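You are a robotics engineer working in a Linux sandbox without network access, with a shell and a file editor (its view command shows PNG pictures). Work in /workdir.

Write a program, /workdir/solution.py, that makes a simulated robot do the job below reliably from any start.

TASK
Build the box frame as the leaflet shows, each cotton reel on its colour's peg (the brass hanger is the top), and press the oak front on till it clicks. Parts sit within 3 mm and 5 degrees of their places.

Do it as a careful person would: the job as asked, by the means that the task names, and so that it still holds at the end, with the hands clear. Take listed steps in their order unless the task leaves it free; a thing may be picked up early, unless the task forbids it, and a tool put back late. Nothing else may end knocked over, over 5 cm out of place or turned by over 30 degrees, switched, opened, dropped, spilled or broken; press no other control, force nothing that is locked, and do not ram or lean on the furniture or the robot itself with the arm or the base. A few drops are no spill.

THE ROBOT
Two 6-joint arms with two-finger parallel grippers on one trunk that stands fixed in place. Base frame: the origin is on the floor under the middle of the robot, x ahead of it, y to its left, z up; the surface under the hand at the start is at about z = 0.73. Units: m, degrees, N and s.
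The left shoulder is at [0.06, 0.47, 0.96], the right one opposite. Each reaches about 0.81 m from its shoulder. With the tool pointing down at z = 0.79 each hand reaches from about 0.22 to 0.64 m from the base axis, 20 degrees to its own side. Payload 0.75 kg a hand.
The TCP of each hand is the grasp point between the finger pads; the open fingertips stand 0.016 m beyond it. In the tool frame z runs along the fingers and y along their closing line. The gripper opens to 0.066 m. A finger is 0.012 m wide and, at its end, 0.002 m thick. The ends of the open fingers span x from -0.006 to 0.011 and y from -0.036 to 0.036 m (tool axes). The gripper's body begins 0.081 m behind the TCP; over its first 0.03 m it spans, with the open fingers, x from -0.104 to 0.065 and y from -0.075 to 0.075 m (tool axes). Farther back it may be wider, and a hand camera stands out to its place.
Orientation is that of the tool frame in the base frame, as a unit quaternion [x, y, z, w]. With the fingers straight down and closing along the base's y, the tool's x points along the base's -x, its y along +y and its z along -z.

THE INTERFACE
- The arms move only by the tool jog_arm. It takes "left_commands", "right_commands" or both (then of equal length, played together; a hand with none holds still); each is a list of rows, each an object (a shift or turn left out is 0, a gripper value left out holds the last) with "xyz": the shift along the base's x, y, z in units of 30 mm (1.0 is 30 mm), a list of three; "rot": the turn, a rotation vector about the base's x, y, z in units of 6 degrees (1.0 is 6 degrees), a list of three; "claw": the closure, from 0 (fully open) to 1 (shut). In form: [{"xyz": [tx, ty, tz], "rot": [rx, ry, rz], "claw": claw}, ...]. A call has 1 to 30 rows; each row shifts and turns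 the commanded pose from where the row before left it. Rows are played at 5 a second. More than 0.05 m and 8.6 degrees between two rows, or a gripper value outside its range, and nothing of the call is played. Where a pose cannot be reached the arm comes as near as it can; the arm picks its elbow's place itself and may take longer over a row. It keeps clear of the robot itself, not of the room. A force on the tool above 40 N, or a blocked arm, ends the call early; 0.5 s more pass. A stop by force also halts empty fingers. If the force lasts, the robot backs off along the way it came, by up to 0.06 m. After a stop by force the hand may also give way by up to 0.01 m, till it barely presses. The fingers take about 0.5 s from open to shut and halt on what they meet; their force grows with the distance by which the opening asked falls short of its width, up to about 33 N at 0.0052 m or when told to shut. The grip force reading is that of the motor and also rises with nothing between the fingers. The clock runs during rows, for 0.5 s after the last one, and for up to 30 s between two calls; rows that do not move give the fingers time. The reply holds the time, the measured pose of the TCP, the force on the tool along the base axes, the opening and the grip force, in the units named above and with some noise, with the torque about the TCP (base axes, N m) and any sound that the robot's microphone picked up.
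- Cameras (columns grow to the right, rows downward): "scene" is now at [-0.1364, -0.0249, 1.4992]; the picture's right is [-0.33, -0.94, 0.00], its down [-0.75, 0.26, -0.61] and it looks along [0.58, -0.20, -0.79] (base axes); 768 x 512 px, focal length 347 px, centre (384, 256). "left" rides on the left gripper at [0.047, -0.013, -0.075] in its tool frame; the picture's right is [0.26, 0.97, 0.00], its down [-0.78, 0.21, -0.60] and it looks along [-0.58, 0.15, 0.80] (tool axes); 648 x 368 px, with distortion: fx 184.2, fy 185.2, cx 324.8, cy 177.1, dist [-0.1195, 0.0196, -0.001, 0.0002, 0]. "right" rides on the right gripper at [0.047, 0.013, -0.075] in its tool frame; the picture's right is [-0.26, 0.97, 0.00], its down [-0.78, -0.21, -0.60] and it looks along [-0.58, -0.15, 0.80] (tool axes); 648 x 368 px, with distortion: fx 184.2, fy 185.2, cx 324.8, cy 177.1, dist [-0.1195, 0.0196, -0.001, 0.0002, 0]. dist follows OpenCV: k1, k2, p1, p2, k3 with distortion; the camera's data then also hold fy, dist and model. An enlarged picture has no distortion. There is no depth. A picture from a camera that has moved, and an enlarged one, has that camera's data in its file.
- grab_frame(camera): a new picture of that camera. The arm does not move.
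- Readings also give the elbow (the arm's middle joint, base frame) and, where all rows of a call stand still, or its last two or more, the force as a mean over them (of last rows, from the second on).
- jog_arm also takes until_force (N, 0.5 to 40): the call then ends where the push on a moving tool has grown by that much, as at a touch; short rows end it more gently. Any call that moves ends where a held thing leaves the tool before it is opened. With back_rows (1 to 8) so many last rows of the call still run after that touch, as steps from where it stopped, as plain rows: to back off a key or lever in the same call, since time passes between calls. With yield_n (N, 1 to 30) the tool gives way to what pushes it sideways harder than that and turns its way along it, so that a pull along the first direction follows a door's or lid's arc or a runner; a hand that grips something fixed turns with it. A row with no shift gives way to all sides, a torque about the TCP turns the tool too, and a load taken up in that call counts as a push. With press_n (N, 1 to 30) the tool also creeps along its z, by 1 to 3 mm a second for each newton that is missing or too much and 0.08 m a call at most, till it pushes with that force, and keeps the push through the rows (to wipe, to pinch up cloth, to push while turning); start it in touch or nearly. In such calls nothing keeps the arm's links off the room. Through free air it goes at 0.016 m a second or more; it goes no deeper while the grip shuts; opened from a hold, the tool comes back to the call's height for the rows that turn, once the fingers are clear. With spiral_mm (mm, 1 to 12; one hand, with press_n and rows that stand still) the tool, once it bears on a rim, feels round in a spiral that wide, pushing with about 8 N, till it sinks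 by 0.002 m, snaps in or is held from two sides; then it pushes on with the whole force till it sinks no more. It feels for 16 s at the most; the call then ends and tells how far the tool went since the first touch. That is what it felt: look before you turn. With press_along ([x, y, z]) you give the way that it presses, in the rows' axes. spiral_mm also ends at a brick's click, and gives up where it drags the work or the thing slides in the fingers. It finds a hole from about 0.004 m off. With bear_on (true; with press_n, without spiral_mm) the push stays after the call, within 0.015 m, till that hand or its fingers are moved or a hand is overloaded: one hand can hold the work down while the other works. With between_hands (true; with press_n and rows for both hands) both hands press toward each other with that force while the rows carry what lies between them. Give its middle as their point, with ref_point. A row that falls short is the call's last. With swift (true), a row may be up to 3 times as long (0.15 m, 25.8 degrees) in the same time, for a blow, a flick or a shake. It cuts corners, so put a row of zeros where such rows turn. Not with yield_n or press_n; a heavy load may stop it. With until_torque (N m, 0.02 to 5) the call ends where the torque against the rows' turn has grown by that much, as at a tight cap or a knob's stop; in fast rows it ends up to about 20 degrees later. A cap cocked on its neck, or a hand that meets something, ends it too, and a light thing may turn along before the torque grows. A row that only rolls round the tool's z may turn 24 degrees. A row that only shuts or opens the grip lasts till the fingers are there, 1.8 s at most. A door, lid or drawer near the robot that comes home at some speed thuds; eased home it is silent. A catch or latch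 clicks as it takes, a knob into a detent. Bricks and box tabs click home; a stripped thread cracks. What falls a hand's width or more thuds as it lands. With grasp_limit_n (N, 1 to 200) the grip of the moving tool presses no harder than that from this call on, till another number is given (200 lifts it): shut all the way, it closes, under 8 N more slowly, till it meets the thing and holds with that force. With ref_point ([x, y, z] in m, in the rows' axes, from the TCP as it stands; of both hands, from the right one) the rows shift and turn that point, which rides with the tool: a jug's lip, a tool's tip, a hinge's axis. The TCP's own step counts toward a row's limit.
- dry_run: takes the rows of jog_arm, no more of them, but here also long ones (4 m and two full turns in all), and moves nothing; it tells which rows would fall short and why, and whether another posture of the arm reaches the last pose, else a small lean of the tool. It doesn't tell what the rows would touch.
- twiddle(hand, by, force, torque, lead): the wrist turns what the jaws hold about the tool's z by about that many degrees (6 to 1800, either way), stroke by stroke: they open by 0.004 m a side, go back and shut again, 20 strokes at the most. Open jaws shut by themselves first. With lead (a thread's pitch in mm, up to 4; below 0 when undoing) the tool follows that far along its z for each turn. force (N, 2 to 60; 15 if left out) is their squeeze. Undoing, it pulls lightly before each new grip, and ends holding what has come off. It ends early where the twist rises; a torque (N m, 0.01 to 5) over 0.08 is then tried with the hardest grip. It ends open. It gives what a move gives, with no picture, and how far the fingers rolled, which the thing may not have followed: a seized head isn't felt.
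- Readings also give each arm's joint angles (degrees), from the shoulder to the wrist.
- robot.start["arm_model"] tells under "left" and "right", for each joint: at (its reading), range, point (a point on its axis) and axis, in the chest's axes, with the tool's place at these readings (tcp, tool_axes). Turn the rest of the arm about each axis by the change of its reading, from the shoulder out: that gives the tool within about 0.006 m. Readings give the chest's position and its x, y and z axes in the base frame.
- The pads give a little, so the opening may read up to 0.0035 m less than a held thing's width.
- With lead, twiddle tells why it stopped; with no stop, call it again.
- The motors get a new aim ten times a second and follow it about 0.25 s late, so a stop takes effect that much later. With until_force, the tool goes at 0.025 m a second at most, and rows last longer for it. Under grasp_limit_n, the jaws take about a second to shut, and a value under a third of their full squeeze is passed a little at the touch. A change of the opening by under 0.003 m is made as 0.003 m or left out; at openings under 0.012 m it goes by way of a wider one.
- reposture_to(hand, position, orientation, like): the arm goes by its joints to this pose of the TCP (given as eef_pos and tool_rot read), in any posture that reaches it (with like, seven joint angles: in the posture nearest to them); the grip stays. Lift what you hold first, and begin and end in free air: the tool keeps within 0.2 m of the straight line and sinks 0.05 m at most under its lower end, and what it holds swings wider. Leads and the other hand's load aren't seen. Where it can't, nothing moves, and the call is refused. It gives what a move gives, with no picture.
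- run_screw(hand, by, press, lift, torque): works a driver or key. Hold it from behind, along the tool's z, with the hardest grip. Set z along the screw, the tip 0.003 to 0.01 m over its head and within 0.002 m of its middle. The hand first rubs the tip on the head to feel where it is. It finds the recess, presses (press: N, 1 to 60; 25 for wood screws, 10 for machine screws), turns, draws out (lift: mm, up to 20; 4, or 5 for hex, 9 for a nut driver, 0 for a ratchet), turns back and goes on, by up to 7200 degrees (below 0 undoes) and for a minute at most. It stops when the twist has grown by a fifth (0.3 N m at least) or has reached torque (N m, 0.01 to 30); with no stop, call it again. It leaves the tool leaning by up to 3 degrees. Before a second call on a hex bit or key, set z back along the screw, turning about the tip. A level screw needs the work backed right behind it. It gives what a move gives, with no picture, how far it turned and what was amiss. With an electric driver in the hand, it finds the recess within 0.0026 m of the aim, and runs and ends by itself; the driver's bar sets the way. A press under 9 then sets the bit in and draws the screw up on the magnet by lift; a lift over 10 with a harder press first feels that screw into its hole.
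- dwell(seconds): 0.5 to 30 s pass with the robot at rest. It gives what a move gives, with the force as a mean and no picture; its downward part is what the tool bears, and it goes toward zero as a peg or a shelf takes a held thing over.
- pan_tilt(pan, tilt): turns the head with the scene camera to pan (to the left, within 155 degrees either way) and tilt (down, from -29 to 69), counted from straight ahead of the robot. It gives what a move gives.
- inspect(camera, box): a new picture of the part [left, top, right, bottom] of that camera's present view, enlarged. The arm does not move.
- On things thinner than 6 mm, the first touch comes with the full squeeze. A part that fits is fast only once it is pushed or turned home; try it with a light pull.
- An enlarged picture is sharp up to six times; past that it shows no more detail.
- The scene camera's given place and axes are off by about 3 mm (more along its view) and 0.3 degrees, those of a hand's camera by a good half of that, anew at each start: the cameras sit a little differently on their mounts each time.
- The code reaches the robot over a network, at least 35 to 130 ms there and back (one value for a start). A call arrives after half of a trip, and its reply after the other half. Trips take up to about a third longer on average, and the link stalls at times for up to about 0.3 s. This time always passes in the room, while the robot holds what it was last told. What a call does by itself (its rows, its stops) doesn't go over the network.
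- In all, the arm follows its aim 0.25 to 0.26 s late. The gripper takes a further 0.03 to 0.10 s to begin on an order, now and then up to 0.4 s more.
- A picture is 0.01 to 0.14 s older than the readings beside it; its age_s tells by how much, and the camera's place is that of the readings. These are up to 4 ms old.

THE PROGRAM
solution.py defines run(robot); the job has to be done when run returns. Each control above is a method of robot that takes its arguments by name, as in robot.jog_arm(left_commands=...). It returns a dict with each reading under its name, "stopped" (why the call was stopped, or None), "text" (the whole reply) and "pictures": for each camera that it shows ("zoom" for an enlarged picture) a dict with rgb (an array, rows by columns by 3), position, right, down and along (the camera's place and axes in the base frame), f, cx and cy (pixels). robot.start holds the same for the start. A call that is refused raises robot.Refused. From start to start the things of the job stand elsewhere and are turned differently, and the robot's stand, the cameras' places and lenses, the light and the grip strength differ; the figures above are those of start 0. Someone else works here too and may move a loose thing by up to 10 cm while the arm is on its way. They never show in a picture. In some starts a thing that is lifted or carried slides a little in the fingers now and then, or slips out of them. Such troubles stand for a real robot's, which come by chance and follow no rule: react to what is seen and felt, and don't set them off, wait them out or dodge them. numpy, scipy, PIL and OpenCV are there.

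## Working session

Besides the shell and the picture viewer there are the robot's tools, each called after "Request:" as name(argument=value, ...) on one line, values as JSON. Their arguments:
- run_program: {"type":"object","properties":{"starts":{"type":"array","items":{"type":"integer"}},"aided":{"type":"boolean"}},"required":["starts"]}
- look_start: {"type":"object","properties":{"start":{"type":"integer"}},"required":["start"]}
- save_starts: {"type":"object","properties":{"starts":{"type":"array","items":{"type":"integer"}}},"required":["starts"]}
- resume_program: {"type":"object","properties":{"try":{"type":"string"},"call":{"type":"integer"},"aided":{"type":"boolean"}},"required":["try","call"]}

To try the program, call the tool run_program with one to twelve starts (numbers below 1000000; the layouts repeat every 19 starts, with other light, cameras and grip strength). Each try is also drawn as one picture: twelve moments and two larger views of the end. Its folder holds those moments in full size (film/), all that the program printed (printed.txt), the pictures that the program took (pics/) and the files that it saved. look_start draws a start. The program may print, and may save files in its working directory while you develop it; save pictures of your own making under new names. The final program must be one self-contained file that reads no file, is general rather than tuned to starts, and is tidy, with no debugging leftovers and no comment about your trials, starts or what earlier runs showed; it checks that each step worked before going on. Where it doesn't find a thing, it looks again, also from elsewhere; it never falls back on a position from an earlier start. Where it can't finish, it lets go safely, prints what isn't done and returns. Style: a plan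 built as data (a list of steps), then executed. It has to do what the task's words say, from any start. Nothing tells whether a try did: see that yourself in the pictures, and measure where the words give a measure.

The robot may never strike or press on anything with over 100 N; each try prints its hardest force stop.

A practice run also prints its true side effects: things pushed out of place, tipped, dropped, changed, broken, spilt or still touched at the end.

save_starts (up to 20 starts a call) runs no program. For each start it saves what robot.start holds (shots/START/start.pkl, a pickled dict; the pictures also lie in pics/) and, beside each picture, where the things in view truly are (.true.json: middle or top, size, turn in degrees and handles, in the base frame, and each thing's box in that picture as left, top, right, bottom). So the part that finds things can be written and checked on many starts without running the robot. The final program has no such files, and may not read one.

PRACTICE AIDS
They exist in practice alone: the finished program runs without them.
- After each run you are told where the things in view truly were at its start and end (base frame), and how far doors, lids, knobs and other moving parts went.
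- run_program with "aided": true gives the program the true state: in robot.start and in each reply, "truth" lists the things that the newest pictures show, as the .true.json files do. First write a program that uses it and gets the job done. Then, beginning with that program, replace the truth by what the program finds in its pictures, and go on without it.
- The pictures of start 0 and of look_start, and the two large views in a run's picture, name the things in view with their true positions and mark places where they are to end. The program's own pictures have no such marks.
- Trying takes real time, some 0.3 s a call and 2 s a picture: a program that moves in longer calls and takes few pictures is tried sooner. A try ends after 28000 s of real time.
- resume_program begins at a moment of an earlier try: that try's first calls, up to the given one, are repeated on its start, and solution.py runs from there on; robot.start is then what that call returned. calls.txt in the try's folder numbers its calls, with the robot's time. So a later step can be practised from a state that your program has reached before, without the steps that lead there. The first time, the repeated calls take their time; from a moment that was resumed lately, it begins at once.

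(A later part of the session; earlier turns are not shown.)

Request:
run_program(starts=[112,113,114,115,116,117,118,119,120,121,122,123])

```text
start 112: the program ran to its end; ended at 1448 s after 810 calls; force stops 0; side effects: none; picture: runs/035_start112/film.png
truly, at the start (base frame, m): box frame back middle [0.475, -0.182, 0.749], turned -97.0 degrees; long lining strip middle [0.486, -0.002, 0.757], turned -3.0 degrees; long lining strip middle [0.488, 0.034, 0.757], turned -3.0 degrees; short lining strip middle [0.49, 0.07, 0.757], turned -3.0 degrees; short lining strip middle [0.492, 0.106, 0.757], turned -3.0 degrees; long divider middle [0.494, 0.142, 0.752], turned -3.0 degrees; long divider middle [0.496, 0.178, 0.752], turned -3.0 degrees; short divider middle [0.498, 0.214, 0.752], turned -3.0 degrees; short divider middle [0.5, 0.249, 0.752], turned -3.0 degrees; red cotton reel middle [0.312, -0.561, 0.744], turned 37.0 degrees; orange cotton reel middle [0.366, -0.479, 0.744], turned -131.0 degrees; yellow cotton reel middle [0.306, -0.374, 0.744], turned -81.0 degrees; green cotton reel middle [0.363, -0.548, 0.744], turned -90.0 degrees; blue cotton reel middle [0.288, -0.209, 0.744], turned 160.0 degrees; purple cotton reel middle [0.307, -0.313, 0.744], turned -105.0 degrees; pink cotton reel middle [0.282, -0.431, 0.744], turned -102.0 degrees
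truly, at the end (base frame, m): box frame back middle [0.441, -0.171, 0.749], turned -98.0 degrees; long lining strip middle [0.51, -0.18, 0.761], turned 82.0 degrees; long lining strip middle [0.344, -0.157, 0.761], turned -98.0 degrees; short lining strip middle [0.441, -0.071, 0.761], turned 172.0 degrees; short lining strip middle [0.414, -0.267, 0.761], turned -8.0 degrees; long divider middle [0.454, -0.172, 0.766], turned 82.0 degrees; long divider middle [0.4, -0.164, 0.766], turned 82.0 degrees; short divider middle [0.432, -0.136, 0.766], turned 172.0 degrees; short divider middle [0.422, -0.2, 0.766], turned 172.0 degrees; red cotton reel middle [0.491, -0.112, 0.764], turned -136.0 degrees; orange cotton reel middle [0.482, -0.176, 0.764], turned -121.0 degrees; yellow cotton reel middle [0.472, -0.241, 0.764], turned -75.0 degrees; green cotton reel middle [0.436, -0.104, 0.764], turned -72.0 degrees; blue cotton reel middle [0.427, -0.169, 0.764], turned 148.0 degrees; purple cotton reel middle [0.418, -0.233, 0.764], turned -112.0 degrees; pink cotton reel middle [0.382, -0.097, 0.764], turned -48.0 degrees
The box frame is built, and its front has clicked home.
calls 810 real 2263 cpu 330

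start 113: the program ran to its end; ended at 1270 s after 726 calls; force stops 0; side effects: none; picture: runs/035_start113/film.png
truly, at the start (base frame, m): box frame back middle [0.372, -0.072, 0.749], turned -179.0 degrees; long lining strip middle [0.469, 0.139, 0.757], turned 6.0 degrees; long lining strip middle [0.465, 0.175, 0.757], turned 6.0 degrees; short lining strip middle [0.461, 0.211, 0.757], turned 6.0 degrees; short lining strip middle [0.458, 0.247, 0.757], turned 6.0 degrees; long divider middle [0.454, 0.282, 0.752], turned 6.0 degrees; long divider middle [0.451, 0.318, 0.752], turned 6.0 degrees; short divider middle [0.447, 0.354, 0.752], turned 6.0 degrees; short divider middle [0.444, 0.39, 0.752], turned 6.0 degrees; red cotton reel middle [0.4, -0.554, 0.744], turned 64.0 degrees; orange cotton reel middle [0.31, -0.381, 0.744], turned -107.0 degrees; yellow cotton reel middle [0.256, -0.288, 0.744], turned -83.0 degrees; green cotton reel middle [0.34, -0.495, 0.744], turned -65.0 degrees; blue cotton reel middle [0.251, -0.242, 0.744], turned -97.0 degrees; purple cotton reel middle [0.318, -0.249, 0.744], turned -64.0 degrees; pink cotton reel middle [0.25, -0.345, 0.744], turned 177.0 degrees
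truly, at the end (base frame, m): box frame back middle [0.424, -0.176, 0.749], turned -179.0 degrees; long lining strip middle [0.425, -0.246, 0.761], turned 1.0 degrees; long lining strip middle [0.423, -0.077, 0.761], turned -179.0 degrees; short lining strip middle [0.523, -0.161, 0.761], turned 91.0 degrees; short lining strip middle [0.325, -0.163, 0.761], turned -89.0 degrees; long divider middle [0.424, -0.189, 0.766], turned -180.0 degrees; long divider middle [0.424, -0.134, 0.766], turned -180.0 degrees; short divider middle [0.457, -0.162, 0.766], turned 91.0 degrees; short divider middle [0.392, -0.162, 0.766], turned 91.0 degrees; red cotton reel middle [0.489, -0.216, 0.764], turned 23.0 degrees; orange cotton reel middle [0.424, -0.217, 0.764], turned -67.0 degrees; yellow cotton reel middle [0.359, -0.217, 0.764], turned -52.0 degrees; green cotton reel middle [0.488, -0.161, 0.764], turned -157.0 degrees; blue cotton reel middle [0.423, -0.162, 0.764], turned -81.0 degrees; purple cotton reel middle [0.359, -0.162, 0.764], turned -5.0 degrees; pink cotton reel middle [0.488, -0.106, 0.764], turned -5.0 degrees
The box frame is built, and its front has clicked home.
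calls 726 real 2207 cpu 356

start 114: the program ran to its end; ended at 1116 s after 682 calls; force stops 0; side effects: none; picture: runs/035_start114/film.png
truly, at the start (base frame, m): box frame back middle [0.356, -0.127, 0.749], turned -94.0 degrees; long lining strip middle [0.426, 0.07, 0.757], turned -3.0 degrees; long lining strip middle [0.429, 0.106, 0.757], turned -3.0 degrees; short lining strip middle [0.431, 0.142, 0.757], turned -3.0 degrees; short lining strip middle [0.433, 0.178, 0.757], turned -3.0 degrees; long divider middle [0.435, 0.214, 0.752], turned -3.0 degrees; long divider middle [0.437, 0.25, 0.752], turned -3.0 degrees; short divider middle [0.439, 0.285, 0.752], turned -3.0 degrees; short divider middle [0.442, 0.321, 0.752], turned -3.0 degrees; red cotton reel middle [0.352, -0.586, 0.744], turned -100.0 degrees; orange cotton reel middle [0.302, -0.423, 0.744], turned -105.0 degrees; yellow cotton reel middle [0.254, -0.362, 0.744], turned -87.0 degrees; green cotton reel middle [0.307, -0.526, 0.744], turned -154.0 degrees; blue cotton reel middle [0.25, -0.314, 0.744], turned -90.0 degrees; purple cotton reel middle [0.307, -0.288, 0.744], turned -14.0 degrees; pink cotton reel middle [0.229, -0.415, 0.744], turned -89.0 degrees
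truly, at the end (base frame, m): box frame back middle [0.436, -0.162, 0.749], turned -94.0 degrees; long lining strip middle [0.505, -0.166, 0.761], turned -94.0 degrees; long lining strip middle [0.337, -0.155, 0.761], turned -94.0 degrees; short lining strip middle [0.428, -0.062, 0.761], turned -4.0 degrees; short lining strip middle [0.415, -0.259, 0.761], turned 176.0 degrees; long divider middle [0.45, -0.163, 0.766], turned 86.0 degrees; long divider middle [0.395, -0.159, 0.766], turned 86.0 degrees; short divider middle [0.424, -0.128, 0.766], turned -4.0 degrees; short divider middle [0.42, -0.193, 0.766], turned 177.0 degrees; red cotton reel middle [0.48, -0.099, 0.764], turned -147.0 degrees; orange cotton reel middle [0.476, -0.164, 0.764], turned -72.0 degrees; yellow cotton reel middle [0.471, -0.229, 0.764], turned -47.0 degrees; green cotton reel middle [0.425, -0.096, 0.764], turned -161.0 degrees; blue cotton reel middle [0.421, -0.161, 0.764], turned -57.0 degrees; purple cotton reel middle [0.417, -0.226, 0.764], turned 18.0 degrees; pink cotton reel middle [0.37, -0.092, 0.764], turned -33.0 degrees
The box frame is built, and its front has clicked home.
calls 682 real 2025 cpu 312

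start 115: the program ran to its end; ended at 1217 s after 724 calls; force stops 0; side effects: none; picture: runs/035_start115/film.png
truly, at the start (base frame, m): box frame back middle [0.447, -0.05, 0.749], turned -89.0 degrees; long lining strip middle [0.582, 0.135, 0.757], turned -12.0 degrees; long lining strip middle [0.59, 0.17, 0.757], turned -12.0 degrees; short lining strip middle [0.597, 0.205, 0.757], turned -12.0 degrees; short lining strip middle [0.605, 0.24, 0.757], turned -12.0 degrees; long divider middle [0.612, 0.275, 0.752], turned -12.0 degrees; long divider middle [0.62, 0.31, 0.752], turned -12.0 degrees; short divider middle [0.628, 0.346, 0.752], turned -12.0 degrees; short divider middle [0.635, 0.381, 0.752], turned -12.0 degrees; red cotton reel middle [0.394, -0.506, 0.744], turned -55.0 degrees; orange cotton reel middle [0.404, -0.385, 0.744], turned -86.0 degrees; yellow cotton reel middle [0.489, -0.228, 0.744], turned -99.0 degrees; green cotton reel middle [0.413, -0.446, 0.744], turned -94.0 degrees; blue cotton reel middle [0.37, -0.215, 0.744], turned -85.0 degrees; purple cotton reel middle [0.409, -0.262, 0.744], turned 156.0 degrees; pink cotton reel middle [0.358, -0.261, 0.744], turned -102.0 degrees
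truly, at the end (base frame, m): box frame back middle [0.437, -0.165, 0.749], turned -89.0 degrees; long lining strip middle [0.507, -0.164, 0.761], turned -89.0 degrees; long lining strip middle [0.339, -0.167, 0.761], turned -89.0 degrees; short lining strip middle [0.421, -0.066, 0.761], turned 1.0 degrees; short lining strip middle [0.424, -0.265, 0.761], turned -179.0 degrees; long divider middle [0.45, -0.166, 0.766], turned -89.0 degrees; long divider middle [0.395, -0.166, 0.766], turned -89.0 degrees; short divider middle [0.422, -0.133, 0.766], turned 1.0 degrees; short divider middle [0.423, -0.198, 0.766], turned -179.0 degrees; red cotton reel middle [0.477, -0.099, 0.764], turned 79.0 degrees; orange cotton reel middle [0.478, -0.164, 0.764], turned 169.0 degrees; yellow cotton reel middle [0.479, -0.229, 0.764], turned 82.0 degrees; green cotton reel middle [0.422, -0.1, 0.764], turned -48.0 degrees; blue cotton reel middle [0.423, -0.166, 0.764], turned -148.0 degrees; purple cotton reel middle [0.424, -0.23, 0.764], turned 127.0 degrees; pink cotton reel middle [0.367, -0.101, 0.764], turned 63.0 degrees
The box frame is built, and its front has clicked home.
calls 724 real 2044 cpu 315

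start 116: the program ran to its end; ended at 1368 s after 744 calls; force stops 0; side effects: none; picture: runs/035_start116/film.png
truly, at the start (base frame, m): box frame back middle [0.46, -0.077, 0.749], turned 92.0 degrees; long lining strip middle [0.497, 0.111, 0.757], turned -5.0 degrees; long lining strip middle [0.499, 0.147, 0.757], turned -5.0 degrees; short lining strip middle [0.502, 0.183, 0.757], turned -5.0 degrees; short lining strip middle [0.505, 0.219, 0.757], turned -5.0 degrees; long divider middle [0.508, 0.255, 0.752], turned -5.0 degrees; long divider middle [0.511, 0.291, 0.752], turned -5.0 degrees; short divider middle [0.514, 0.327, 0.752], turned -5.0 degrees; short divider middle [0.517, 0.363, 0.752], turned -5.0 degrees; red cotton reel middle [0.417, -0.517, 0.744], turned -123.0 degrees; orange cotton reel middle [0.409, -0.364, 0.744], turned -101.0 degrees; yellow cotton reel middle [0.349, -0.304, 0.744], turned -94.0 degrees; green cotton reel middle [0.357, -0.471, 0.744], turned -117.0 degrees; blue cotton reel middle [0.347, -0.256, 0.744], turned -108.0 degrees; purple cotton reel middle [0.41, -0.26, 0.744], turned -88.0 degrees; pink cotton reel middle [0.419, -0.418, 0.744], turned -82.0 degrees
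truly, at the end (base frame, m): box frame back middle [0.401, -0.168, 0.749], turned 92.0 degrees; long lining strip middle [0.331, -0.17, 0.761], turned -88.0 degrees; long lining strip middle [0.499, -0.164, 0.761], turned -88.0 degrees; short lining strip middle [0.419, -0.267, 0.761], turned 2.0 degrees; short lining strip middle [0.412, -0.068, 0.761], turned -178.0 degrees; long divider middle [0.388, -0.169, 0.766], turned -88.0 degrees; long divider middle [0.443, -0.167, 0.766], turned -88.0 degrees; short divider middle [0.416, -0.2, 0.766], turned 2.0 degrees; short divider middle [0.414, -0.135, 0.766], turned 2.0 degrees; red cotton reel middle [0.362, -0.234, 0.764], turned 9.0 degrees; orange cotton reel middle [0.36, -0.169, 0.764], turned -10.0 degrees; yellow cotton reel middle [0.358, -0.104, 0.764], turned 102.0 degrees; green cotton reel middle [0.417, -0.232, 0.764], turned -49.0 degrees; blue cotton reel middle [0.415, -0.168, 0.764], turned 34.0 degrees; purple cotton reel middle [0.413, -0.102, 0.764], turned -21.0 degrees; pink cotton reel middle [0.472, -0.23, 0.764], turned -46.0 degrees
The box frame is built, and its front has clicked home.
calls 744 real 2258 cpu 339

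start 117: the program ran to its end; ended at 1323 s after 768 calls; force stops 0; side effects: none; picture: runs/035_start117/film.png
truly, at the start (base frame, m): box frame back middle [0.524, -0.053, 0.749], turned -90.0 degrees; long lining strip middle [0.497, 0.144, 0.757], turned 20.0 degrees; long lining strip middle [0.485, 0.178, 0.757], turned 20.0 degrees; short lining strip middle [0.473, 0.211, 0.757], turned 20.0 degrees; short lining strip middle [0.461, 0.245, 0.757], turned 20.0 degrees; long divider middle [0.449, 0.279, 0.752], turned 20.0 degrees; long divider middle [0.436, 0.313, 0.752], turned 20.0 degrees; short divider middle [0.424, 0.347, 0.752], turned 20.0 degrees; short divider middle [0.412, 0.381, 0.752], turned 20.0 degrees; red cotton reel middle [0.337, -0.507, 0.744], turned -113.0 degrees; orange cotton reel middle [0.408, -0.385, 0.744], turned -90.0 degrees; yellow cotton reel middle [0.331, -0.307, 0.744], turned -78.0 degrees; green cotton reel middle [0.4, -0.435, 0.744], turned -81.0 degrees; blue cotton reel middle [0.358, -0.161, 0.744], turned -144.0 degrees; purple cotton reel middle [0.401, -0.281, 0.744], turned -66.0 degrees; pink cotton reel middle [0.364, -0.368, 0.744], turned -89.0 degrees
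truly, at the end (base frame, m): box frame back middle [0.431, -0.17, 0.749], turned -90.0 degrees; long lining strip middle [0.5, -0.169, 0.761], turned -90.0 degrees; long lining strip middle [0.332, -0.171, 0.761], turned 90.0 degrees; short lining strip middle [0.415, -0.071, 0.761], turned 0.0 degrees; short lining strip middle [0.416, -0.269, 0.761], turned -180.0 degrees; long divider middle [0.443, -0.17, 0.766], turned 90.0 degrees; long divider middle [0.389, -0.171, 0.766], turned 90.0 degrees; short divider middle [0.416, -0.138, 0.766], turned -179.0 degrees; short divider middle [0.416, -0.203, 0.766], turned -180.0 degrees; red cotton reel middle [0.471, -0.104, 0.764], turned 38.0 degrees; orange cotton reel middle [0.471, -0.169, 0.764], turned 2.0 degrees; yellow cotton reel middle [0.472, -0.234, 0.764], turned 162.0 degrees; green cotton reel middle [0.416, -0.105, 0.764], turned -142.0 degrees; blue cotton reel middle [0.416, -0.17, 0.764], turned -21.0 degrees; purple cotton reel middle [0.416, -0.235, 0.764], turned 101.0 degrees; pink cotton reel middle [0.361, -0.105, 0.764], turned -179.0 degrees
The box frame is built, and its front has clicked home.
calls 768 real 2213 cpu 341

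start 118: the program ran to its end; ended at 1366 s after 814 calls; force stops 0; side effects: none; picture: runs/035_start118/film.png
truly, at the start (base frame, m): box frame back middle [0.464, -0.082, 0.749], turned -88.0 degrees; long lining strip middle [0.49, 0.14, 0.757], turned -20.0 degrees; long lining strip middle [0.502, 0.174, 0.757], turned -20.0 degrees; short lining strip middle [0.515, 0.208, 0.757], turned -20.0 degrees; short lining strip middle [0.527, 0.241, 0.757], turned -20.0 degrees; long divider middle [0.539, 0.275, 0.752], turned -20.0 degrees; long divider middle [0.552, 0.309, 0.752], turned -20.0 degrees; short divider middle [0.564, 0.343, 0.752], turned -20.0 degrees; short divider middle [0.577, 0.377, 0.752], turned -20.0 degrees; red cotton reel middle [0.429, -0.488, 0.744], turned -85.0 degrees; orange cotton reel middle [0.434, -0.378, 0.744], turned -94.0 degrees; yellow cotton reel middle [0.364, -0.288, 0.744], turned -86.0 degrees; green cotton reel middle [0.407, -0.423, 0.744], turned -74.0 degrees; blue cotton reel middle [0.349, -0.242, 0.744], turned -90.0 degrees; purple cotton reel middle [0.424, -0.245, 0.744], turned -102.0 degrees; pink cotton reel middle [0.35, -0.368, 0.744], turned 154.0 degrees
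truly, at the end (base frame, m): box frame back middle [0.437, -0.166, 0.749], turned -88.0 degrees; long lining strip middle [0.507, -0.164, 0.761], turned -88.0 degrees; long lining strip middle [0.338, -0.17, 0.761], turned -88.0 degrees; short lining strip middle [0.419, -0.067, 0.761], turned -178.0 degrees; short lining strip middle [0.425, -0.266, 0.761], turned -178.0 degrees; long divider middle [0.449, -0.166, 0.766], turned -88.0 degrees; long divider middle [0.395, -0.168, 0.766], turned -88.0 degrees; short divider middle [0.421, -0.135, 0.766], turned 2.0 degrees; short divider middle [0.423, -0.199, 0.766], turned 2.0 degrees; red cotton reel middle [0.476, -0.1, 0.764], turned 9.0 degrees; orange cotton reel middle [0.477, -0.164, 0.764], turned -46.0 degrees; yellow cotton reel middle [0.48, -0.229, 0.764], turned 156.0 degrees; green cotton reel middle [0.421, -0.101, 0.764], turned 127.0 degrees; blue cotton reel middle [0.423, -0.166, 0.764], turned -16.0 degrees; purple cotton reel middle [0.425, -0.232, 0.764], turned 28.0 degrees; pink cotton reel middle [0.366, -0.103, 0.764], turned -25.0 degrees
33 TROUBLE step 2 Lost the oak front is not where it was fit fetch take seize approach glance
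The box frame is built, and its front has clicked home.
calls 814 real 2191 cpu 320

start 119: the program ran to its end; ended at 1339 s after 762 calls; force stops 0; side effects: none; picture: runs/035_start119/film.png
truly, at the start (base frame, m): box frame back middle [0.435, -0.069, 0.749], turned -87.0 degrees; long lining strip middle [0.443, 0.126, 0.757], turned 15.0 degrees; long lining strip middle [0.434, 0.16, 0.757], turned 15.0 degrees; short lining strip middle [0.424, 0.195, 0.757], turned 15.0 degrees; short lining strip middle [0.415, 0.23, 0.757], turned 15.0 degrees; long divider middle [0.406, 0.265, 0.752], turned 15.0 degrees; long divider middle [0.397, 0.3, 0.752], turned 15.0 degrees; short divider middle [0.387, 0.334, 0.752], turned 15.0 degrees; short divider middle [0.378, 0.369, 0.752], turned 15.0 degrees; red cotton reel middle [0.304, -0.526, 0.744], turned -116.0 degrees; orange cotton reel middle [0.322, -0.39, 0.744], turned -97.0 degrees; yellow cotton reel middle [0.263, -0.313, 0.744], turned -82.0 degrees; green cotton reel middle [0.239, -0.472, 0.744], turned -102.0 degrees; blue cotton reel middle [0.249, -0.228, 0.744], turned -122.0 degrees; purple cotton reel middle [0.323, -0.272, 0.744], turned -89.0 degrees; pink cotton reel middle [0.255, -0.358, 0.744], turned 1.0 degrees
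truly, at the end (base frame, m): box frame back middle [0.44, -0.168, 0.749], turned -86.0 degrees; long lining strip middle [0.51, -0.163, 0.761], turned -87.0 degrees; long lining strip middle [0.342, -0.174, 0.761], turned 94.0 degrees; short lining strip middle [0.419, -0.069, 0.761], turned 4.0 degrees; short lining strip middle [0.432, -0.268, 0.761], turned -176.0 degrees; long divider middle [0.453, -0.167, 0.766], turned 94.0 degrees; long divider middle [0.398, -0.171, 0.766], turned 94.0 degrees; short divider middle [0.423, -0.136, 0.766], turned -176.0 degrees; short divider middle [0.427, -0.201, 0.766], turned 4.0 degrees; red cotton reel middle [0.476, -0.1, 0.764], turned 42.0 degrees; orange cotton reel middle [0.48, -0.165, 0.764], turned 85.0 degrees; yellow cotton reel middle [0.484, -0.23, 0.764], turned 72.0 degrees; green cotton reel middle [0.421, -0.103, 0.764], turned 83.0 degrees; blue cotton reel middle [0.425, -0.168, 0.764], turned -45.0 degrees; purple cotton reel middle [0.43, -0.234, 0.764], turned -43.0 degrees; pink cotton reel middle [0.367, -0.107, 0.764], turned -111.0 degrees
191 TROUBLE step 7 Lost the purple reel is not where it was fit fetch take seize approach
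The box frame is built, and its front has clicked home.
calls 762 real 2227 cpu 350

start 120: the program ran to its end; ended at 1343 s after 748 calls; force stops 0; side effects: none; picture: runs/035_start120/film.png
truly, at the start (base frame, m): box frame back middle [0.446, -0.063, 0.749], turned -86.0 degrees; long lining strip middle [0.431, 0.11, 0.757], turned 6.0 degrees; long lining strip middle [0.428, 0.146, 0.757], turned 6.0 degrees; short lining strip middle [0.424, 0.182, 0.757], turned 6.0 degrees; short lining strip middle [0.421, 0.218, 0.757], turned 6.0 degrees; long divider middle [0.417, 0.254, 0.752], turned 6.0 degrees; long divider middle [0.414, 0.289, 0.752], turned 6.0 degrees; short divider middle [0.41, 0.325, 0.752], turned 6.0 degrees; short divider middle [0.407, 0.361, 0.752], turned 6.0 degrees; red cotton reel middle [0.297, -0.5, 0.744], turned -101.0 degrees; orange cotton reel middle [0.349, -0.388, 0.744], turned -95.0 degrees; yellow cotton reel middle [0.303, -0.309, 0.744], turned -80.0 degrees; green cotton reel middle [0.349, -0.457, 0.744], turned -87.0 degrees; blue cotton reel middle [0.298, -0.26, 0.744], turned -108.0 degrees; purple cotton reel middle [0.361, -0.238, 0.744], turned -103.0 degrees; pink cotton reel middle [0.285, -0.365, 0.744], turned -101.0 degrees
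truly, at the end (base frame, m): box frame back middle [0.438, -0.162, 0.749], turned -85.0 degrees; long lining strip middle [0.507, -0.156, 0.761], turned -85.0 degrees; long lining strip middle [0.339, -0.169, 0.761], turned 95.0 degrees; short lining strip middle [0.415, -0.064, 0.761], turned -175.0 degrees; short lining strip middle [0.431, -0.262, 0.761], turned -175.0 degrees; long divider middle [0.45, -0.161, 0.766], turned 95.0 degrees; long divider middle [0.395, -0.166, 0.766], turned 95.0 degrees; short divider middle [0.42, -0.131, 0.766], turned -176.0 degrees; short divider middle [0.425, -0.196, 0.766], turned 4.0 degrees; red cotton reel middle [0.473, -0.093, 0.764], turned 114.0 degrees; orange cotton reel middle [0.478, -0.158, 0.764], turned 164.0 degrees; yellow cotton reel middle [0.484, -0.223, 0.764], turned 90.0 degrees; green cotton reel middle [0.418, -0.098, 0.764], turned 112.0 degrees; blue cotton reel middle [0.424, -0.162, 0.764], turned 30.0 degrees; purple cotton reel middle [0.429, -0.228, 0.764], turned 29.0 degrees; pink cotton reel middle [0.364, -0.102, 0.764], turned 45.0 degrees
177 TROUBLE step 7 Lost the oak front is not where it was fit fetch take seize approach glance
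The box frame is built, and its front has clicked home.
calls 748 real 2272 cpu 352

start 121: the program ran to its end; ended at 1645 s after 895 calls; force stops 0; side effects: none; picture: runs/035_start121/film.png
truly, at the start (base frame, m): box frame back middle [0.386, -0.116, 0.749], turned -79.0 degrees; long lining strip middle [0.374, 0.069, 0.757], turned -10.0 degrees; long lining strip middle [0.38, 0.104, 0.757], turned -10.0 degrees; short lining strip middle [0.387, 0.14, 0.757], turned -10.0 degrees; short lining strip middle [0.393, 0.175, 0.757], turned -10.0 degrees; long divider middle [0.399, 0.211, 0.752], turned -10.0 degrees; long divider middle [0.405, 0.246, 0.752], turned -10.0 degrees; short divider middle [0.412, 0.282, 0.752], turned -10.0 degrees; short divider middle [0.418, 0.317, 0.752], turned -10.0 degrees; red cotton reel middle [0.262, -0.564, 0.744], turned -92.0 degrees; orange cotton reel middle [0.311, -0.44, 0.744], turned -88.0 degrees; yellow cotton reel middle [0.256, -0.333, 0.744], turned -101.0 degrees; green cotton reel middle [0.3, -0.494, 0.744], turned -85.0 degrees; blue cotton reel middle [0.251, -0.289, 0.744], turned -89.0 degrees; purple cotton reel middle [0.304, -0.304, 0.744], turned -91.0 degrees; pink cotton reel middle [0.265, -0.41, 0.744], turned -84.0 degrees
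truly, at the end (base frame, m): box frame back middle [0.433, -0.164, 0.749], turned -80.0 degrees; long lining strip middle [0.502, -0.152, 0.761], turned -80.0 degrees; long lining strip middle [0.336, -0.182, 0.761], turned -80.0 degrees; short lining strip middle [0.401, -0.07, 0.761], turned -170.0 degrees; short lining strip middle [0.437, -0.264, 0.761], turned -170.0 degrees; long divider middle [0.446, -0.162, 0.766], turned 100.0 degrees; long divider middle [0.392, -0.172, 0.766], turned 100.0 degrees; short divider middle [0.413, -0.135, 0.766], turned 10.0 degrees; short divider middle [0.425, -0.199, 0.766], turned -170.0 degrees; red cotton reel middle [0.461, -0.093, 0.764], turned -160.0 degrees; orange cotton reel middle [0.473, -0.157, 0.764], turned -104.0 degrees; yellow cotton reel middle [0.484, -0.22, 0.764], turned -27.0 degrees; green cotton reel middle [0.407, -0.103, 0.764], turned -103.0 degrees; blue cotton reel middle [0.418, -0.167, 0.764], turned -59.0 degrees; purple cotton reel middle [0.43, -0.231, 0.764], turned -55.0 degrees; pink cotton reel middle [0.352, -0.113, 0.764], turned -44.0 degrees
209 TROUBLE step 7 Lost the purple reel is not where it was fit fetch take seize approach glance
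617 TROUBLE step 18 Trouble the left short divider sits badly fit confirm
The box frame is built, and its front has clicked home.
calls 895 real 2542 cpu 455

start 122: the program ran to its end; ended at 1411 s after 812 calls; force stops 0; side effects: none; picture: runs/035_start122/film.png
truly, at the start (base frame, m): box frame back middle [0.492, -0.109, 0.749], turned -173.0 degrees; long lining strip middle [0.429, 0.105, 0.757], turned 16.0 degrees; long lining strip middle [0.419, 0.139, 0.757], turned 16.0 degrees; short lining strip middle [0.409, 0.174, 0.757], turned 16.0 degrees; short lining strip middle [0.399, 0.209, 0.757], turned 16.0 degrees; long divider middle [0.389, 0.243, 0.752], turned 16.0 degrees; long divider middle [0.379, 0.278, 0.752], turned 16.0 degrees; short divider middle [0.369, 0.312, 0.752], turned 16.0 degrees; short divider middle [0.359, 0.347, 0.752], turned 16.0 degrees; red cotton reel middle [0.354, -0.549, 0.744], turned 50.0 degrees; orange cotton reel middle [0.358, -0.424, 0.744], turned 165.0 degrees; yellow cotton reel middle [0.281, -0.35, 0.744], turned -95.0 degrees; green cotton reel middle [0.288, -0.518, 0.744], turned -112.0 degrees; blue cotton reel middle [0.299, -0.231, 0.744], turned -121.0 degrees; purple cotton reel middle [0.341, -0.285, 0.744], turned -77.0 degrees; pink cotton reel middle [0.304, -0.398, 0.744], turned -80.0 degrees
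truly, at the end (base frame, m): box frame back middle [0.419, -0.173, 0.749], turned -171.0 degrees; long lining strip middle [0.429, -0.242, 0.761], turned 9.0 degrees; long lining strip middle [0.405, -0.075, 0.761], turned -171.0 degrees; short lining strip middle [0.515, -0.144, 0.761], turned 99.0 degrees; short lining strip middle [0.319, -0.173, 0.761], turned 99.0 degrees; long divider middle [0.421, -0.186, 0.766], turned 8.0 degrees; long divider middle [0.413, -0.131, 0.766], turned 9.0 degrees; short divider middle [0.449, -0.154, 0.766], turned 98.0 degrees; short divider middle [0.385, -0.164, 0.766], turned 98.0 degrees; red cotton reel middle [0.49, -0.203, 0.764], turned -45.0 degrees; orange cotton reel middle [0.426, -0.213, 0.764], turned 136.0 degrees; yellow cotton reel middle [0.362, -0.223, 0.764], turned -102.0 degrees; green cotton reel middle [0.481, -0.149, 0.764], turned 108.0 degrees; blue cotton reel middle [0.417, -0.159, 0.764], turned 111.0 degrees; purple cotton reel middle [0.353, -0.168, 0.764], turned -174.0 degrees; pink cotton reel middle [0.473, -0.095, 0.764], turned -151.0 degrees
The box frame is built, and its front has clicked home.
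calls 812 real 2263 cpu 333

start 123: the program ran to its end; ended at 1495 s after 844 calls; force stops 0; side effects: none; picture: runs/035_start123/film.png
truly, at the start (base frame, m): box frame back middle [0.493, -0.065, 0.749], turned -179.0 degrees; long lining strip middle [0.518, 0.118, 0.757], turned -19.0 degrees; long lining strip middle [0.53, 0.152, 0.757], turned -19.0 degrees; short lining strip middle [0.542, 0.186, 0.757], turned -19.0 degrees; short lining strip middle [0.553, 0.22, 0.757], turned -19.0 degrees; long divider middle [0.565, 0.254, 0.752], turned -19.0 degrees; long divider middle [0.577, 0.288, 0.752], turned -19.0 degrees; short divider middle [0.589, 0.322, 0.752], turned -19.0 degrees; short divider middle [0.601, 0.356, 0.752], turned -19.0 degrees; red cotton reel middle [0.357, -0.473, 0.744], turned -65.0 degrees; orange cotton reel middle [0.402, -0.371, 0.744], turned -102.0 degrees; yellow cotton reel middle [0.34, -0.294, 0.744], turned -108.0 degrees; green cotton reel middle [0.413, -0.443, 0.744], turned -90.0 degrees; blue cotton reel middle [0.348, -0.236, 0.744], turned -87.0 degrees; purple cotton reel middle [0.401, -0.258, 0.744], turned -101.0 degrees; pink cotton reel middle [0.339, -0.344, 0.744], turned -94.0 degrees
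truly, at the end (base frame, m): box frame back middle [0.421, -0.176, 0.749], turned -178.0 degrees; long lining strip middle [0.423, -0.246, 0.761], turned 2.0 degrees; long lining strip middle [0.418, -0.078, 0.761], turned 2.0 degrees; short lining strip middle [0.519, -0.16, 0.761], turned -88.0 degrees; short lining strip middle [0.321, -0.165, 0.761], turned -88.0 degrees; long divider middle [0.421, -0.19, 0.766], turned -178.0 degrees; long divider middle [0.42, -0.135, 0.766], turned 2.0 degrees; short divider middle [0.453, -0.162, 0.766], turned -88.0 degrees; short divider middle [0.388, -0.163, 0.766], turned -88.0 degrees; red cotton reel middle [0.487, -0.215, 0.764], turned 100.0 degrees; orange cotton reel middle [0.422, -0.216, 0.764], turned 71.0 degrees; yellow cotton reel middle [0.357, -0.218, 0.764], turned -92.0 degrees; green cotton reel middle [0.485, -0.16, 0.764], turned 23.0 degrees; blue cotton reel middle [0.421, -0.162, 0.764], turned 153.0 degrees; purple cotton reel middle [0.355, -0.164, 0.764], turned 165.0 degrees; pink cotton reel middle [0.484, -0.105, 0.764], turned 22.0 degrees
537 TROUBLE step 16 Trouble the upper long divider sits badly fit confirm
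The box frame is built, and its front has clicked home.
calls 844 real 2364 cpu 379
```

```bash
cd /workdir && cp solution.py /tmp/sol_035.py && cat /tmp/lg.sh /tmp/st.py /tmp/pp.py; ls runs/035_start121 runs/035_start121/film; python /tmp/st.py 035
```

```text
#!/bin/bash
f=/workdir/runs/$1/log.txt; [ -f $1/log.txt ] && f=$1/log.txt
awk -F'[][]' -v a=$2 -v b=$3 '$2>=a && $2<=b' $f | sed 's/  */ /g; s/\[ /[/g; s/\([ [-]\)0\./\1./g; s/-\. /. /g' | grep -v "${4:-fingers}" | cut -c1-190
import sys,glob,re,pickle,numpy as np
vec=lambda l:np.array(re.findall(r'\[([-\d. e+]+)\]',l)[1].split(),float)
for d in sorted(sum([glob.glob(f'/workdir/runs/{a}*') for a in sys.argv[1:]],[])):
    step='';ev=[];held=False
    for l in open(d+'/log.txt'):
        n=l[1:l.index(']')] if l[0]=='[' else ''
        if 'STEP' in l: step=l.split()[2]
        if ' grip ' in l: held=l.split()[3]=='0.0' or held and last!=l.split()[2]; last=l.split()[2] if l.split()[3]=='0.0' else locals().get('last')
        if 'LOWER' in l and float(l.split()[2])>2.5: ev.append(f'{step}@{n}:L{float(l.split()[2]):.0f}')
        if ' obs ' in l and int(step)>1:
            v=vec(l)
            if 'False' in l: ev.append(f'{step}@{n}:F-'+l.split()[2])
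            elif int(step)<20 and step!='11' and (np.linalg.norm(v[:3])>3 or np.linalg.norm(v[3:])>4.5): ev.append(f"{step}@{n}:{'H' if held else 'J'}{np.linalg.norm(v[:3]):.0f}/{np.linalg.norm(v[3:]):.0f}"+(l.split()[2] if l.split()[2] in('back','rack','oak') else ''))
        if '  >' in l and 'snap' not in l and 'mean' not in l: ev.append(f'{step}@{n}:'+l[l.index('>'):].strip()[:60])
    S,C=pickle.load(open(d+'/rec.pkl','rb')); F=[(max(np.linalg.norm(c[2][h+'_force']) for h in('left','right')),k+1) for k,c in enumerate(C) if 'left_force' in c[2]]
    print(d.split('/')[-1],'F%.0f@%d'%max(F),' '.join(ev))
exec(open('/workdir/dev/tools.py').read())
ims=[]; H=int(os.environ.get('H',380))
for a in sys.argv[1:]:
    if 'start' in a: R=Replay(a); continue
    im=np.array(Image.open(R.files[int(a)]).convert('RGB')); ims.append(label(cv2.resize(im,(im.shape[1]*H//im.shape[0],H),interpolation=cv2.INTER_AREA),a))
C=int(os.environ.get('C',3)); sheet([np.hstack(ims[i:i+C]) for i in range(0,len(ims),C)],1)
runs/035_start121:
calls.txt
film
film.png
log.txt
ov
pics
printed.txt
rec.pkl
solution.py
state

runs/035_start121/film:
00_0s.png
01_51s.png
02_105s.png
03_155s.png
04_252s.png
05_348s.png
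06_567s.png
07_780s.png
08_967s.png
09_1135s.png
10_1411s.png
11_1645s.png
035_start112 F30@778 16@470:H2/5 22@794:F-oak
035_start113 F30@695 14@380:H3/4 17@492:J4/0 20@591:> right hand out of reach, approached as far as the arm can:
035_start114 F24@651 2@33:J4/0
035_start115 F23@440 2@34:J3/0 17@477:J2/5 19@533:H4/0
035_start116 F28@477 
035_start117 F30@588 16@478:L5 18@528:J3/0rack
035_start118 F30@778 2@33:F-oak
035_start119 F29@74 7@190:F-purple 15@429:L10 18@525:L13 19@547:J4/0rack
035_start120 F27@365 7@177:F-oak
035_start121 F23@859 3@87:L17 3@101:L19 7@209:F-purple 18@595:L14 18@617:J5/4 19@695:L14
035_start122 F30@781 2@55:L16 3@95:L16 9@292:L18 16@493:J3/0rack
035_start123 F28@54 2@54:L16 5@156:L16 12@362:H3/3 14@432:H3/3 14@445:L9 16@537:J6/5 16@543:J3/4 17@607:J3/1 18@634:L12
```

View /workdir/runs/035_start121/film.png

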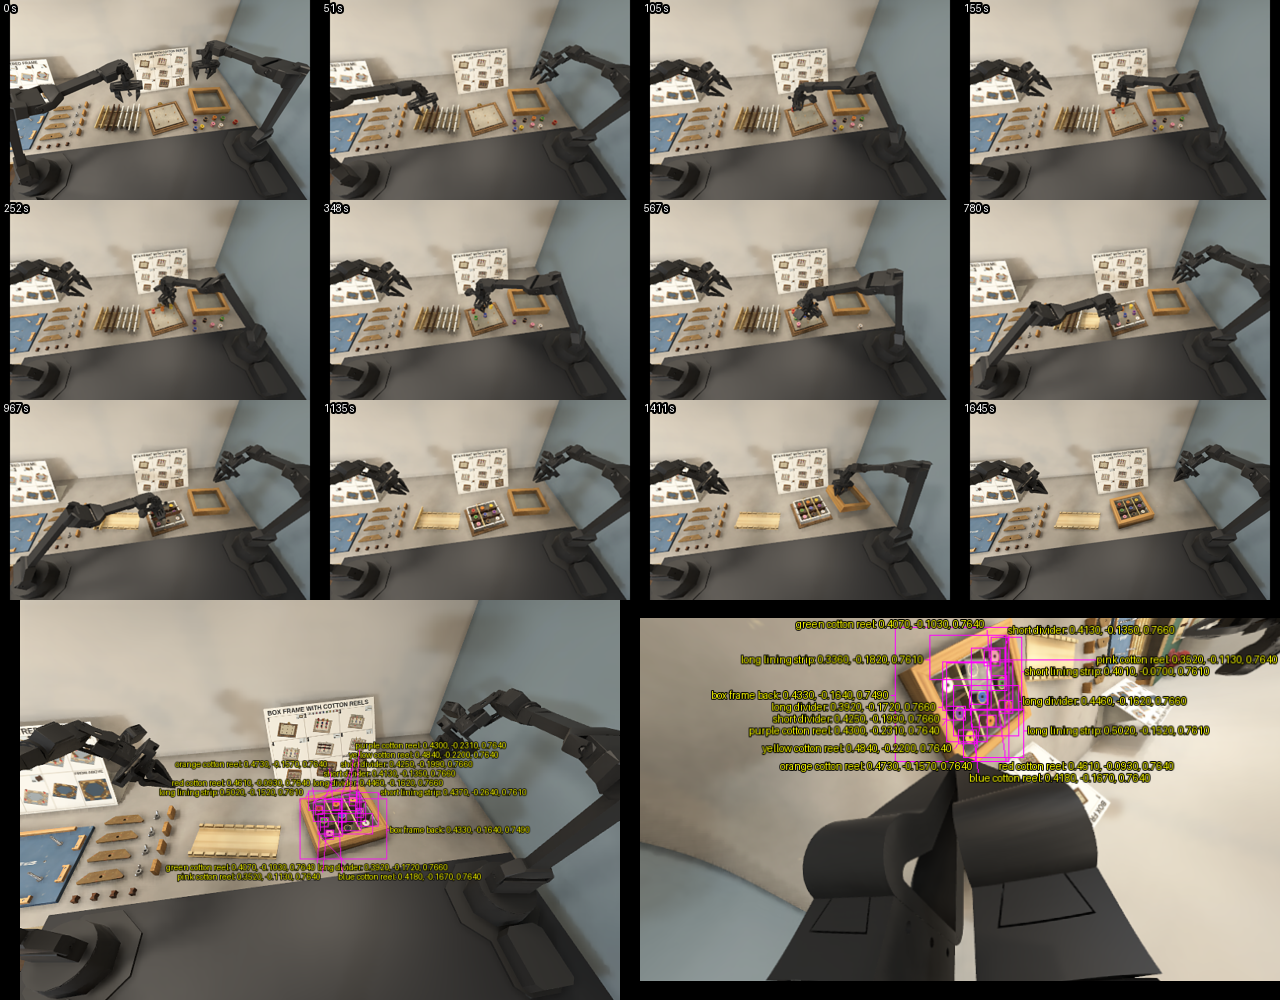

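```bash
cd /workdir && /tmp/lg.sh 035_start121 575 720; echo ======; /tmp/lg.sh 035_start123 505 580
```

```text
[577] settled [1.5 1. 2.3 .1 -.4 . ]
[579] grip right .0 .0038
[580] grip left 24.1 .0241
[587] obs back True s.70n283 l.69n235 r.53n199|s.71n284 l.68n224 r.54n199|l.67n227 s.70n284 r.54n199|r.53n201 s.72n281 l.69n236 [. -.2 .1 . . . ]
[587] obs left short divider True s.00n0- l.70n87 r.90n52|s.00n0- l.69n88 r.98n53|l.69n88 s.00n0- r.98n53|r.97n54 s.00n0- l.74n93 [.7 . .9 . -.1 . ]
[588] settled [.3 -.1 -2.3 . -.2 .2]
[591] obs back True s.72n261 l.67n237 r.39n140-|s.72n262 l.66n233 r.38n139-|l.66n230 s.71n260 r.37n138-|r.37n125- s.72n262 l.66n233 [. . . . . -.]
[591] obs left short divider True s.00n0- l.86n119 r.98n53 [.1 . . . . . ]
[591] settled [. .3 -.7 .1 -.2 .2]
[595] LOWER 13.6 [-.1 2.8 13.6 .5 -.4 -.1] [-3.5, -4.0, 19.3]
[597] settled [-.4 -1.7 1.4 .1 .2 .2]
[600] obs back True s.71n251 l.67n232 r.41n137-|s.72n252 l.67n239 r.40n133-|l.67n232 s.70n252 r.43n145-|r.47n160 s.72n257 l.68n242 [. .2 . . . -.1]
[600] obs left short divider True s.00n0- l.75n98 r.00n53 [.1 . .2 . -.5 -.1]
[606] settled [-.3 .9 -.7 . .1 .1]
[612] LOWER 1.3 [.5 -.6 1.3 .2 -.2 .1] [-2.3, -4.4, 21.8]
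[613] grip right 13.8 .0139
[617] obs back True s.70n276 l.65n251 r.52n205|s.71n277 l.65n250 r.52n204|l.66n253 s.69n272 r.52n204|r.51n201 s.71n274 l.66n253 [.1 -.1 . . . . ]
[617] obs left short divider True s.75n12 l.17n19- r.84n78|s.00n0- l.71n92 r.66n56|l.71n92 s.81n18 r.75n69|r.92n83 s.73n11- l.51n68- [-.6 -.3 5.4 -.2 -4.2 -.5]
[617] MISFIT confirm left short divider 12.0 [-.7 -.5 5.4 -.2 -4.2 -.5]
[617] TROUBLE step 18 Trouble the left short divider sits badly fit confirm
[618] grip right 23.9 .0238
[621] PLAN left short divider right c0.1 tip[. . -2.] lean-0 cam180 | None | right c0.0 tip[. . -2.] lean-0 cam180
[623] obs back True s.75n317|s.76n319 [. . . . . .]
[623] obs rack True s.96n275 [. .1 . . . . ]
[623] obs left short divider True s.84n56 [.1 .2 . . . .1]
[624] obs left short divider True r.69n94|r.88n119 [-.6 .8 1.3 1.5 -.6 .9]
[625] settled [.2 -.6 1. .2 . . ]
[626] obs left short divider True r.87n116 [-.3 .1 . . -.3 . ]
[626] settled [.8 -.5 1.2 .1 .3 . ]
[628] grip right .0 .0038
[633] obs back True s.71n414 l.65n210 r.48n117|s.71n416 l.64n200 r.51n124|l.65n205 s.71n414 r.50n123|r.49n118 s.72n419 l.65n208 [. . . . . -.]
[633] obs left short divider True s.71n57 l.70n90 r.84n44|s.73n54 l.70n89 r.85n44|l.65n85 s.71n56 r.85n44|r.85n46 s.77n62 l.71n89 [1.9 .3 -.6 .3 .2 . ]
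[634] settled [-.8 .1 .8 . .1 -.2]
[637] obs back True s.72n402 l.63n203 r.40n81-|s.71n400 l.64n206 r.40n81-|l.64n210 s.70n400 r.38n73-|r.40n81- s.71n400 l.64n206 [. .1 . . . . ]
[637] obs left short divider True s.83n63 l.77n108 r.84n48 [-.1 . .1 .1 . . ]
[643] settled [. -.4 .4 .2 -.4 .1]
[648] LOWER -.5 [-1.1 -.7 -.5 .3 -.2 .2] [-5.6, -6.5, 8.8]
[649] grip right 13.8 .0139
[653] obs back True s.82n473 l.69n272 r.55n157|s.82n471 l.69n273 r.55n158|l.70n281 s.83n477 r.57n169|r.56n159 s.82n473 l.69n277 [.2 -.2 -.2 . . .1]
[653] obs left short divider True s.94n76 l.73n75 r.66n80|s.99n77 l.76n71 r.70n74|l.86n82 s.99n89 r.69n83|r.74n93 s.89n81 l.78n71 [-1.5 -.4 .2 -1.3 . . ]
[653] MISFIT confirm left short divider 1.8 [-1.6 -.5 .1 -1.3 . -.1]
[653] STEP 19 fit right short divider
[653] PLAN right short divider left c0.0 tip[15. . -2.] lean30 cam180 | (array([360., ., 930.]), 100) | right c0.1 tip[-45. . -2.] lean20 cam-0
[656] obs rack True s.91n470 [.1 .1 -.1 . . . ]
[657] obs rack True l.66n233|l.67n235 [. -.1 . . . . ]
[657] obs right short divider True l.85n117 [-.4 . . . . . ]
[659] settled [-.8 .4 .4 .3 .1 -.4]
[660] obs rack True l.57n167|l.57n167 [. . . . . .]
[660] obs right short divider True l.69n74|l.69n74 [. . . . . -.]
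[660] settled [-.5 .2 .9 .3 .1 -.3]
[663] grip left .0 .0041
[668] obs right short divider True s.98n118 r.70n77 l.96n59 [.1 . . -.3 -.1 .1]
[668] MISFIT hand_over right short divider 4.2 [-2.4 2.2 -.7 -.2 -.7 -.3]
[670] obs right short divider True r.94n75 [. . . .1 . . ]
[671] settled [.9 -.3 -.8 .2 .1 . ]
[672] obs right short divider True r.82n75 [. . . . . .]
[672] settled [.9 . -.9 .2 .2 -.1]
[674] grip right .0 .0038
[675] grip left 24.1 .0241
[681] obs back True s.84n590 l.73n296 r.71n379|s.84n590 l.74n299 r.70n381|l.77n309 s.84n595 r.70n379|r.71n382 s.84n586 l.74n297 [. .1 -.1 . . . ]
[681] obs right short divider True s.81n117 l.59n75 r.93n58|s.89n116 l.59n76 r.93n58|l.60n77 s.82n117 r.93n58|r.93n56 s.87n116 l.60n76- [.6 -.1 1.1 -.8 -.1 . ]
[682] settled [-1.9 -.8 -3.7 -.5 .7 . ]
[685] obs back True s.84n589 l.75n308 r.65n302|s.84n587 l.75n311 r.65n303|l.77n310 s.84n591 r.65n302|r.64n303 s.84n592 l.75n310 [. .1 -.1 . . . ]
[685] obs right short divider True s.82n121 l.66n83 r.00n63 [.1 . .1 -.1 . . ]
[691] settled [-.7 -.8 .4 .1 .2 -.2]
[695] LOWER 14.3 [-1.5 . 14.3 .4 .2 .2] [-4.9, -4.5, 15.2]
[698] settled [-.4 .8 .1 -.2 . -.1]
[701] obs back True s.83n582 l.70n291 r.63n278|s.83n582 l.69n290 r.63n278|l.71n295 s.82n581 r.63n278|r.63n280 s.83n582 l.70n285 [. .2 .1 . . . ]
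[701] obs right short divider True s.91n126 l.65n86 r.84n58|s.87n123 l.69n86 r.77n58|l.66n82 s.89n124 r.78n57|r.99n60 s.90n126 l.57n80- [-.5 . 1.6 . -2. . ]
[706] settled [-.4 .7 .2 . . . ]
[710] LOWER -.9 [-.3 .2 -.9 -.1 .1 . ] [.8, -1.2, 5.0]
[711] grip right 13.8 .0139
[715] obs back True s.88n632 l.79n369 r.67n461|s.88n632 l.79n369 r.67n461|l.76n356 s.88n632 r.67n461|r.67n459 s.88n635 l.79n368 [-.1 -.2 . . . -.1]
[715] obs right short divider True s.86n111 l.76n60 r.89n91 [.3 -.1 -.2 .1 . .1]
[715] MISFIT confirm right short divider .4 [.3 . . .1 . .1]
[715] STEP 20 line_up oak front
[715] HAUL oak front right c0.0 tip[110. . 46.5] lean-0 cam90 4 [15.9 -7.7 .1 . . 14.6]
[717] obs back True s.88n469 [. . . . . .]
[717] obs oak front True s.92n483 [. . . . . -.]
[718] obs oak front True r.74n364|r.74n362 [. .1 . . . . ]
[720] settled [-1.3 -.9 -3.2 -.2 .3 . ]
======
[505] obs rack True l.64n418|l.64n416 [-.1 . . . . . ]
[505] obs upper long divider True l.68n78|l.68n78 [.1 . . .3 . .1]
[506] settled [-.1 .1 .5 .3 -.3 -.1]
[507] obs rack True l.61n339|l.62n346 [-.1 . . . . . ]
[507] obs upper long divider True l.60n68|l.60n68 [. . . . . -.]
[507] settled [-.3 .4 .4 .3 -.2 -.1]
[510] grip left .0 .0037
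[515] obs back True s.90n187 r.83n243 l.83n198 [. . . . . -.]
[515] obs upper long divider True s.00n0- r.81n121 l.52n15-|s.00n0- r.81n122 l.54n16|r.81n122 s.00n0- l.54n16|l.70n19 s.00n0- r.80n123 [.1 1.4 .1 2.3 .4 .7]
[516] settled [-1.1 1.1 -2.2 .4 -.1 .2]
[519] obs back True s.92n193 r.83n254 l.81n171 [. . . . . -.]
[519] obs upper long divider True s.00n0- r.80n128 l.47n15-|s.00n0- r.80n128 l.43n14-|r.80n128 s.00n0- l.43n14-|l.58n17 s.00n0- r.79n128 [. . . . . -.]
[525] settled [-.6 .8 -1.9 .3 .1 -.1]
[532] LOWER 1.1 [.6 -.4 1.1 -.2 -.2 -.1] [-5.5, 9.4, 12.4]
[533] grip left 12.5 .0128
[537] obs back True s.94n213 r.83n286 l.81n200 [. . .1 . . . ]
[537] obs upper long divider True s.00n0- r.37n52- l.64n59|s.00n0- r.86n111 l.94n189 [-.2 -.5 5.9 2.9 -3.9 -.5]
[537] MISFIT confirm upper long divider 13.3 [-.2 -.5 5.9 2.9 -3.9 -.5]
[537] TROUBLE step 16 Trouble the upper long divider sits badly fit confirm
[538] grip left 22.8 .0229
[540] PLAN upper long divider right c0.0 tip[45. . -2.] lean10 cam-0 | None | right c0.0 tip[45. . -2.] lean10 cam-0
[543] obs back True s.91n298 [.1 . .1 . . . ]
[543] obs upper long divider True s.24n16-|s.63n39 [-.1 -3. .5 -4.3 -.1 -.4]
[543] obs oak front True s.93n192 [. . . . . -.]
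[544] obs upper long divider True r.45n62|r.49n65 [.1 .3 .3 .3 -.5 .3]
[545] settled [.9 1.5 -.7 .4 . -.1]
[546] obs upper long divider None r.39n42-|r.42n45- [. . . . . .]
[547] obs upper long divider True s.41n27-|s.64n45 [-.1 .5 -.1 -4.4 .4 . ]
[550] settled [-.6 .3 -.9 -.1 .3 .2]
[553] grip right .0 .004
[559] obs back True s.90n397 l.71n195 r.76n239|s.90n399 l.71n194 r.76n238|l.70n192 s.90n399 r.76n239|r.75n237 s.90n397 l.71n194 [.1 . .2 . . . ]
[559] obs upper long divider True s.70n45 l.84n120 r.35n24-|s.70n44 l.85n121 r.35n24-|l.87n123 s.64n33 r.31n21-|r.39n25- s.70n44 l.85n121 [-.5 . .7 .5 .5 . ]
[560] settled [. .4 .6 . -.1 -.2]
[563] obs back True s.91n406 l.71n189 r.74n220|s.92n408 l.72n190 r.74n220|l.71n189 s.92n407 r.73n220|r.74n222 s.92n408 l.72n191 [.1 . .1 . . . ]
[563] obs upper long divider True s.73n42 l.90n122 r.37n23-|s.64n41 l.91n123 r.37n23-|l.90n122 s.64n37 r.33n22-|r.34n22- s.64n41 l.91n123 [-.1 . -.1 . . . ]
[563] settled [.3 .2 1.6 -.1 -.1 -.2]
[568] LOWER -.5 [-1.4 1. -.5 .1 -.3 -.1] [5.4, 2.8, 9.2]
[569] grip right 15.7 .0158
[573] obs back True s.82n387 l.66n230 r.52n191-|s.82n387 l.67n230 r.52n191-|l.63n224 s.82n387 r.52n191-|r.48n176 s.42n269- l.45n195 [.4 -.2 .3 . . . ]
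[573] obs upper long divider True s.79n41 l.84n80 r.50n33-|s.61n37 l.84n81 r.49n33-|l.84n81 s.66n44 r.47n31-|r.53n34 s.72n38 l.84n81 [.7 -.2 -.8 . .1 .1]
[573] MISFIT confirm upper long divider .8 [.6 -.2 . . .1 .1]
[573] STEP 17 fit lower long divider
[573] PLAN lower long divider left c0.0 tip[-15. . -2.] lean-10 cam180 | None | left c0.6 tip[-15. . -2.] lean-10 cam180
[576] obs rack True s.77n438|s.77n438 [. .1 . . . . ]
[577] obs rack True l.60n280|l.60n278 [.1 . . . . . ]
[577] obs lower long divider True l.54n72|l.55n73 [.1 -.1 . . . . ]
[578] settled [.2 -.5 1.4 .4 .2 . ]
[579] obs rack True l.55n240|l.52n234 [.1 . . . . . ]
[579] obs lower long divider True l.51n69|l.51n69 [-.1 . . . . . ]
[579] settled [.4 -.5 1.5 .3 .2 . ]
```

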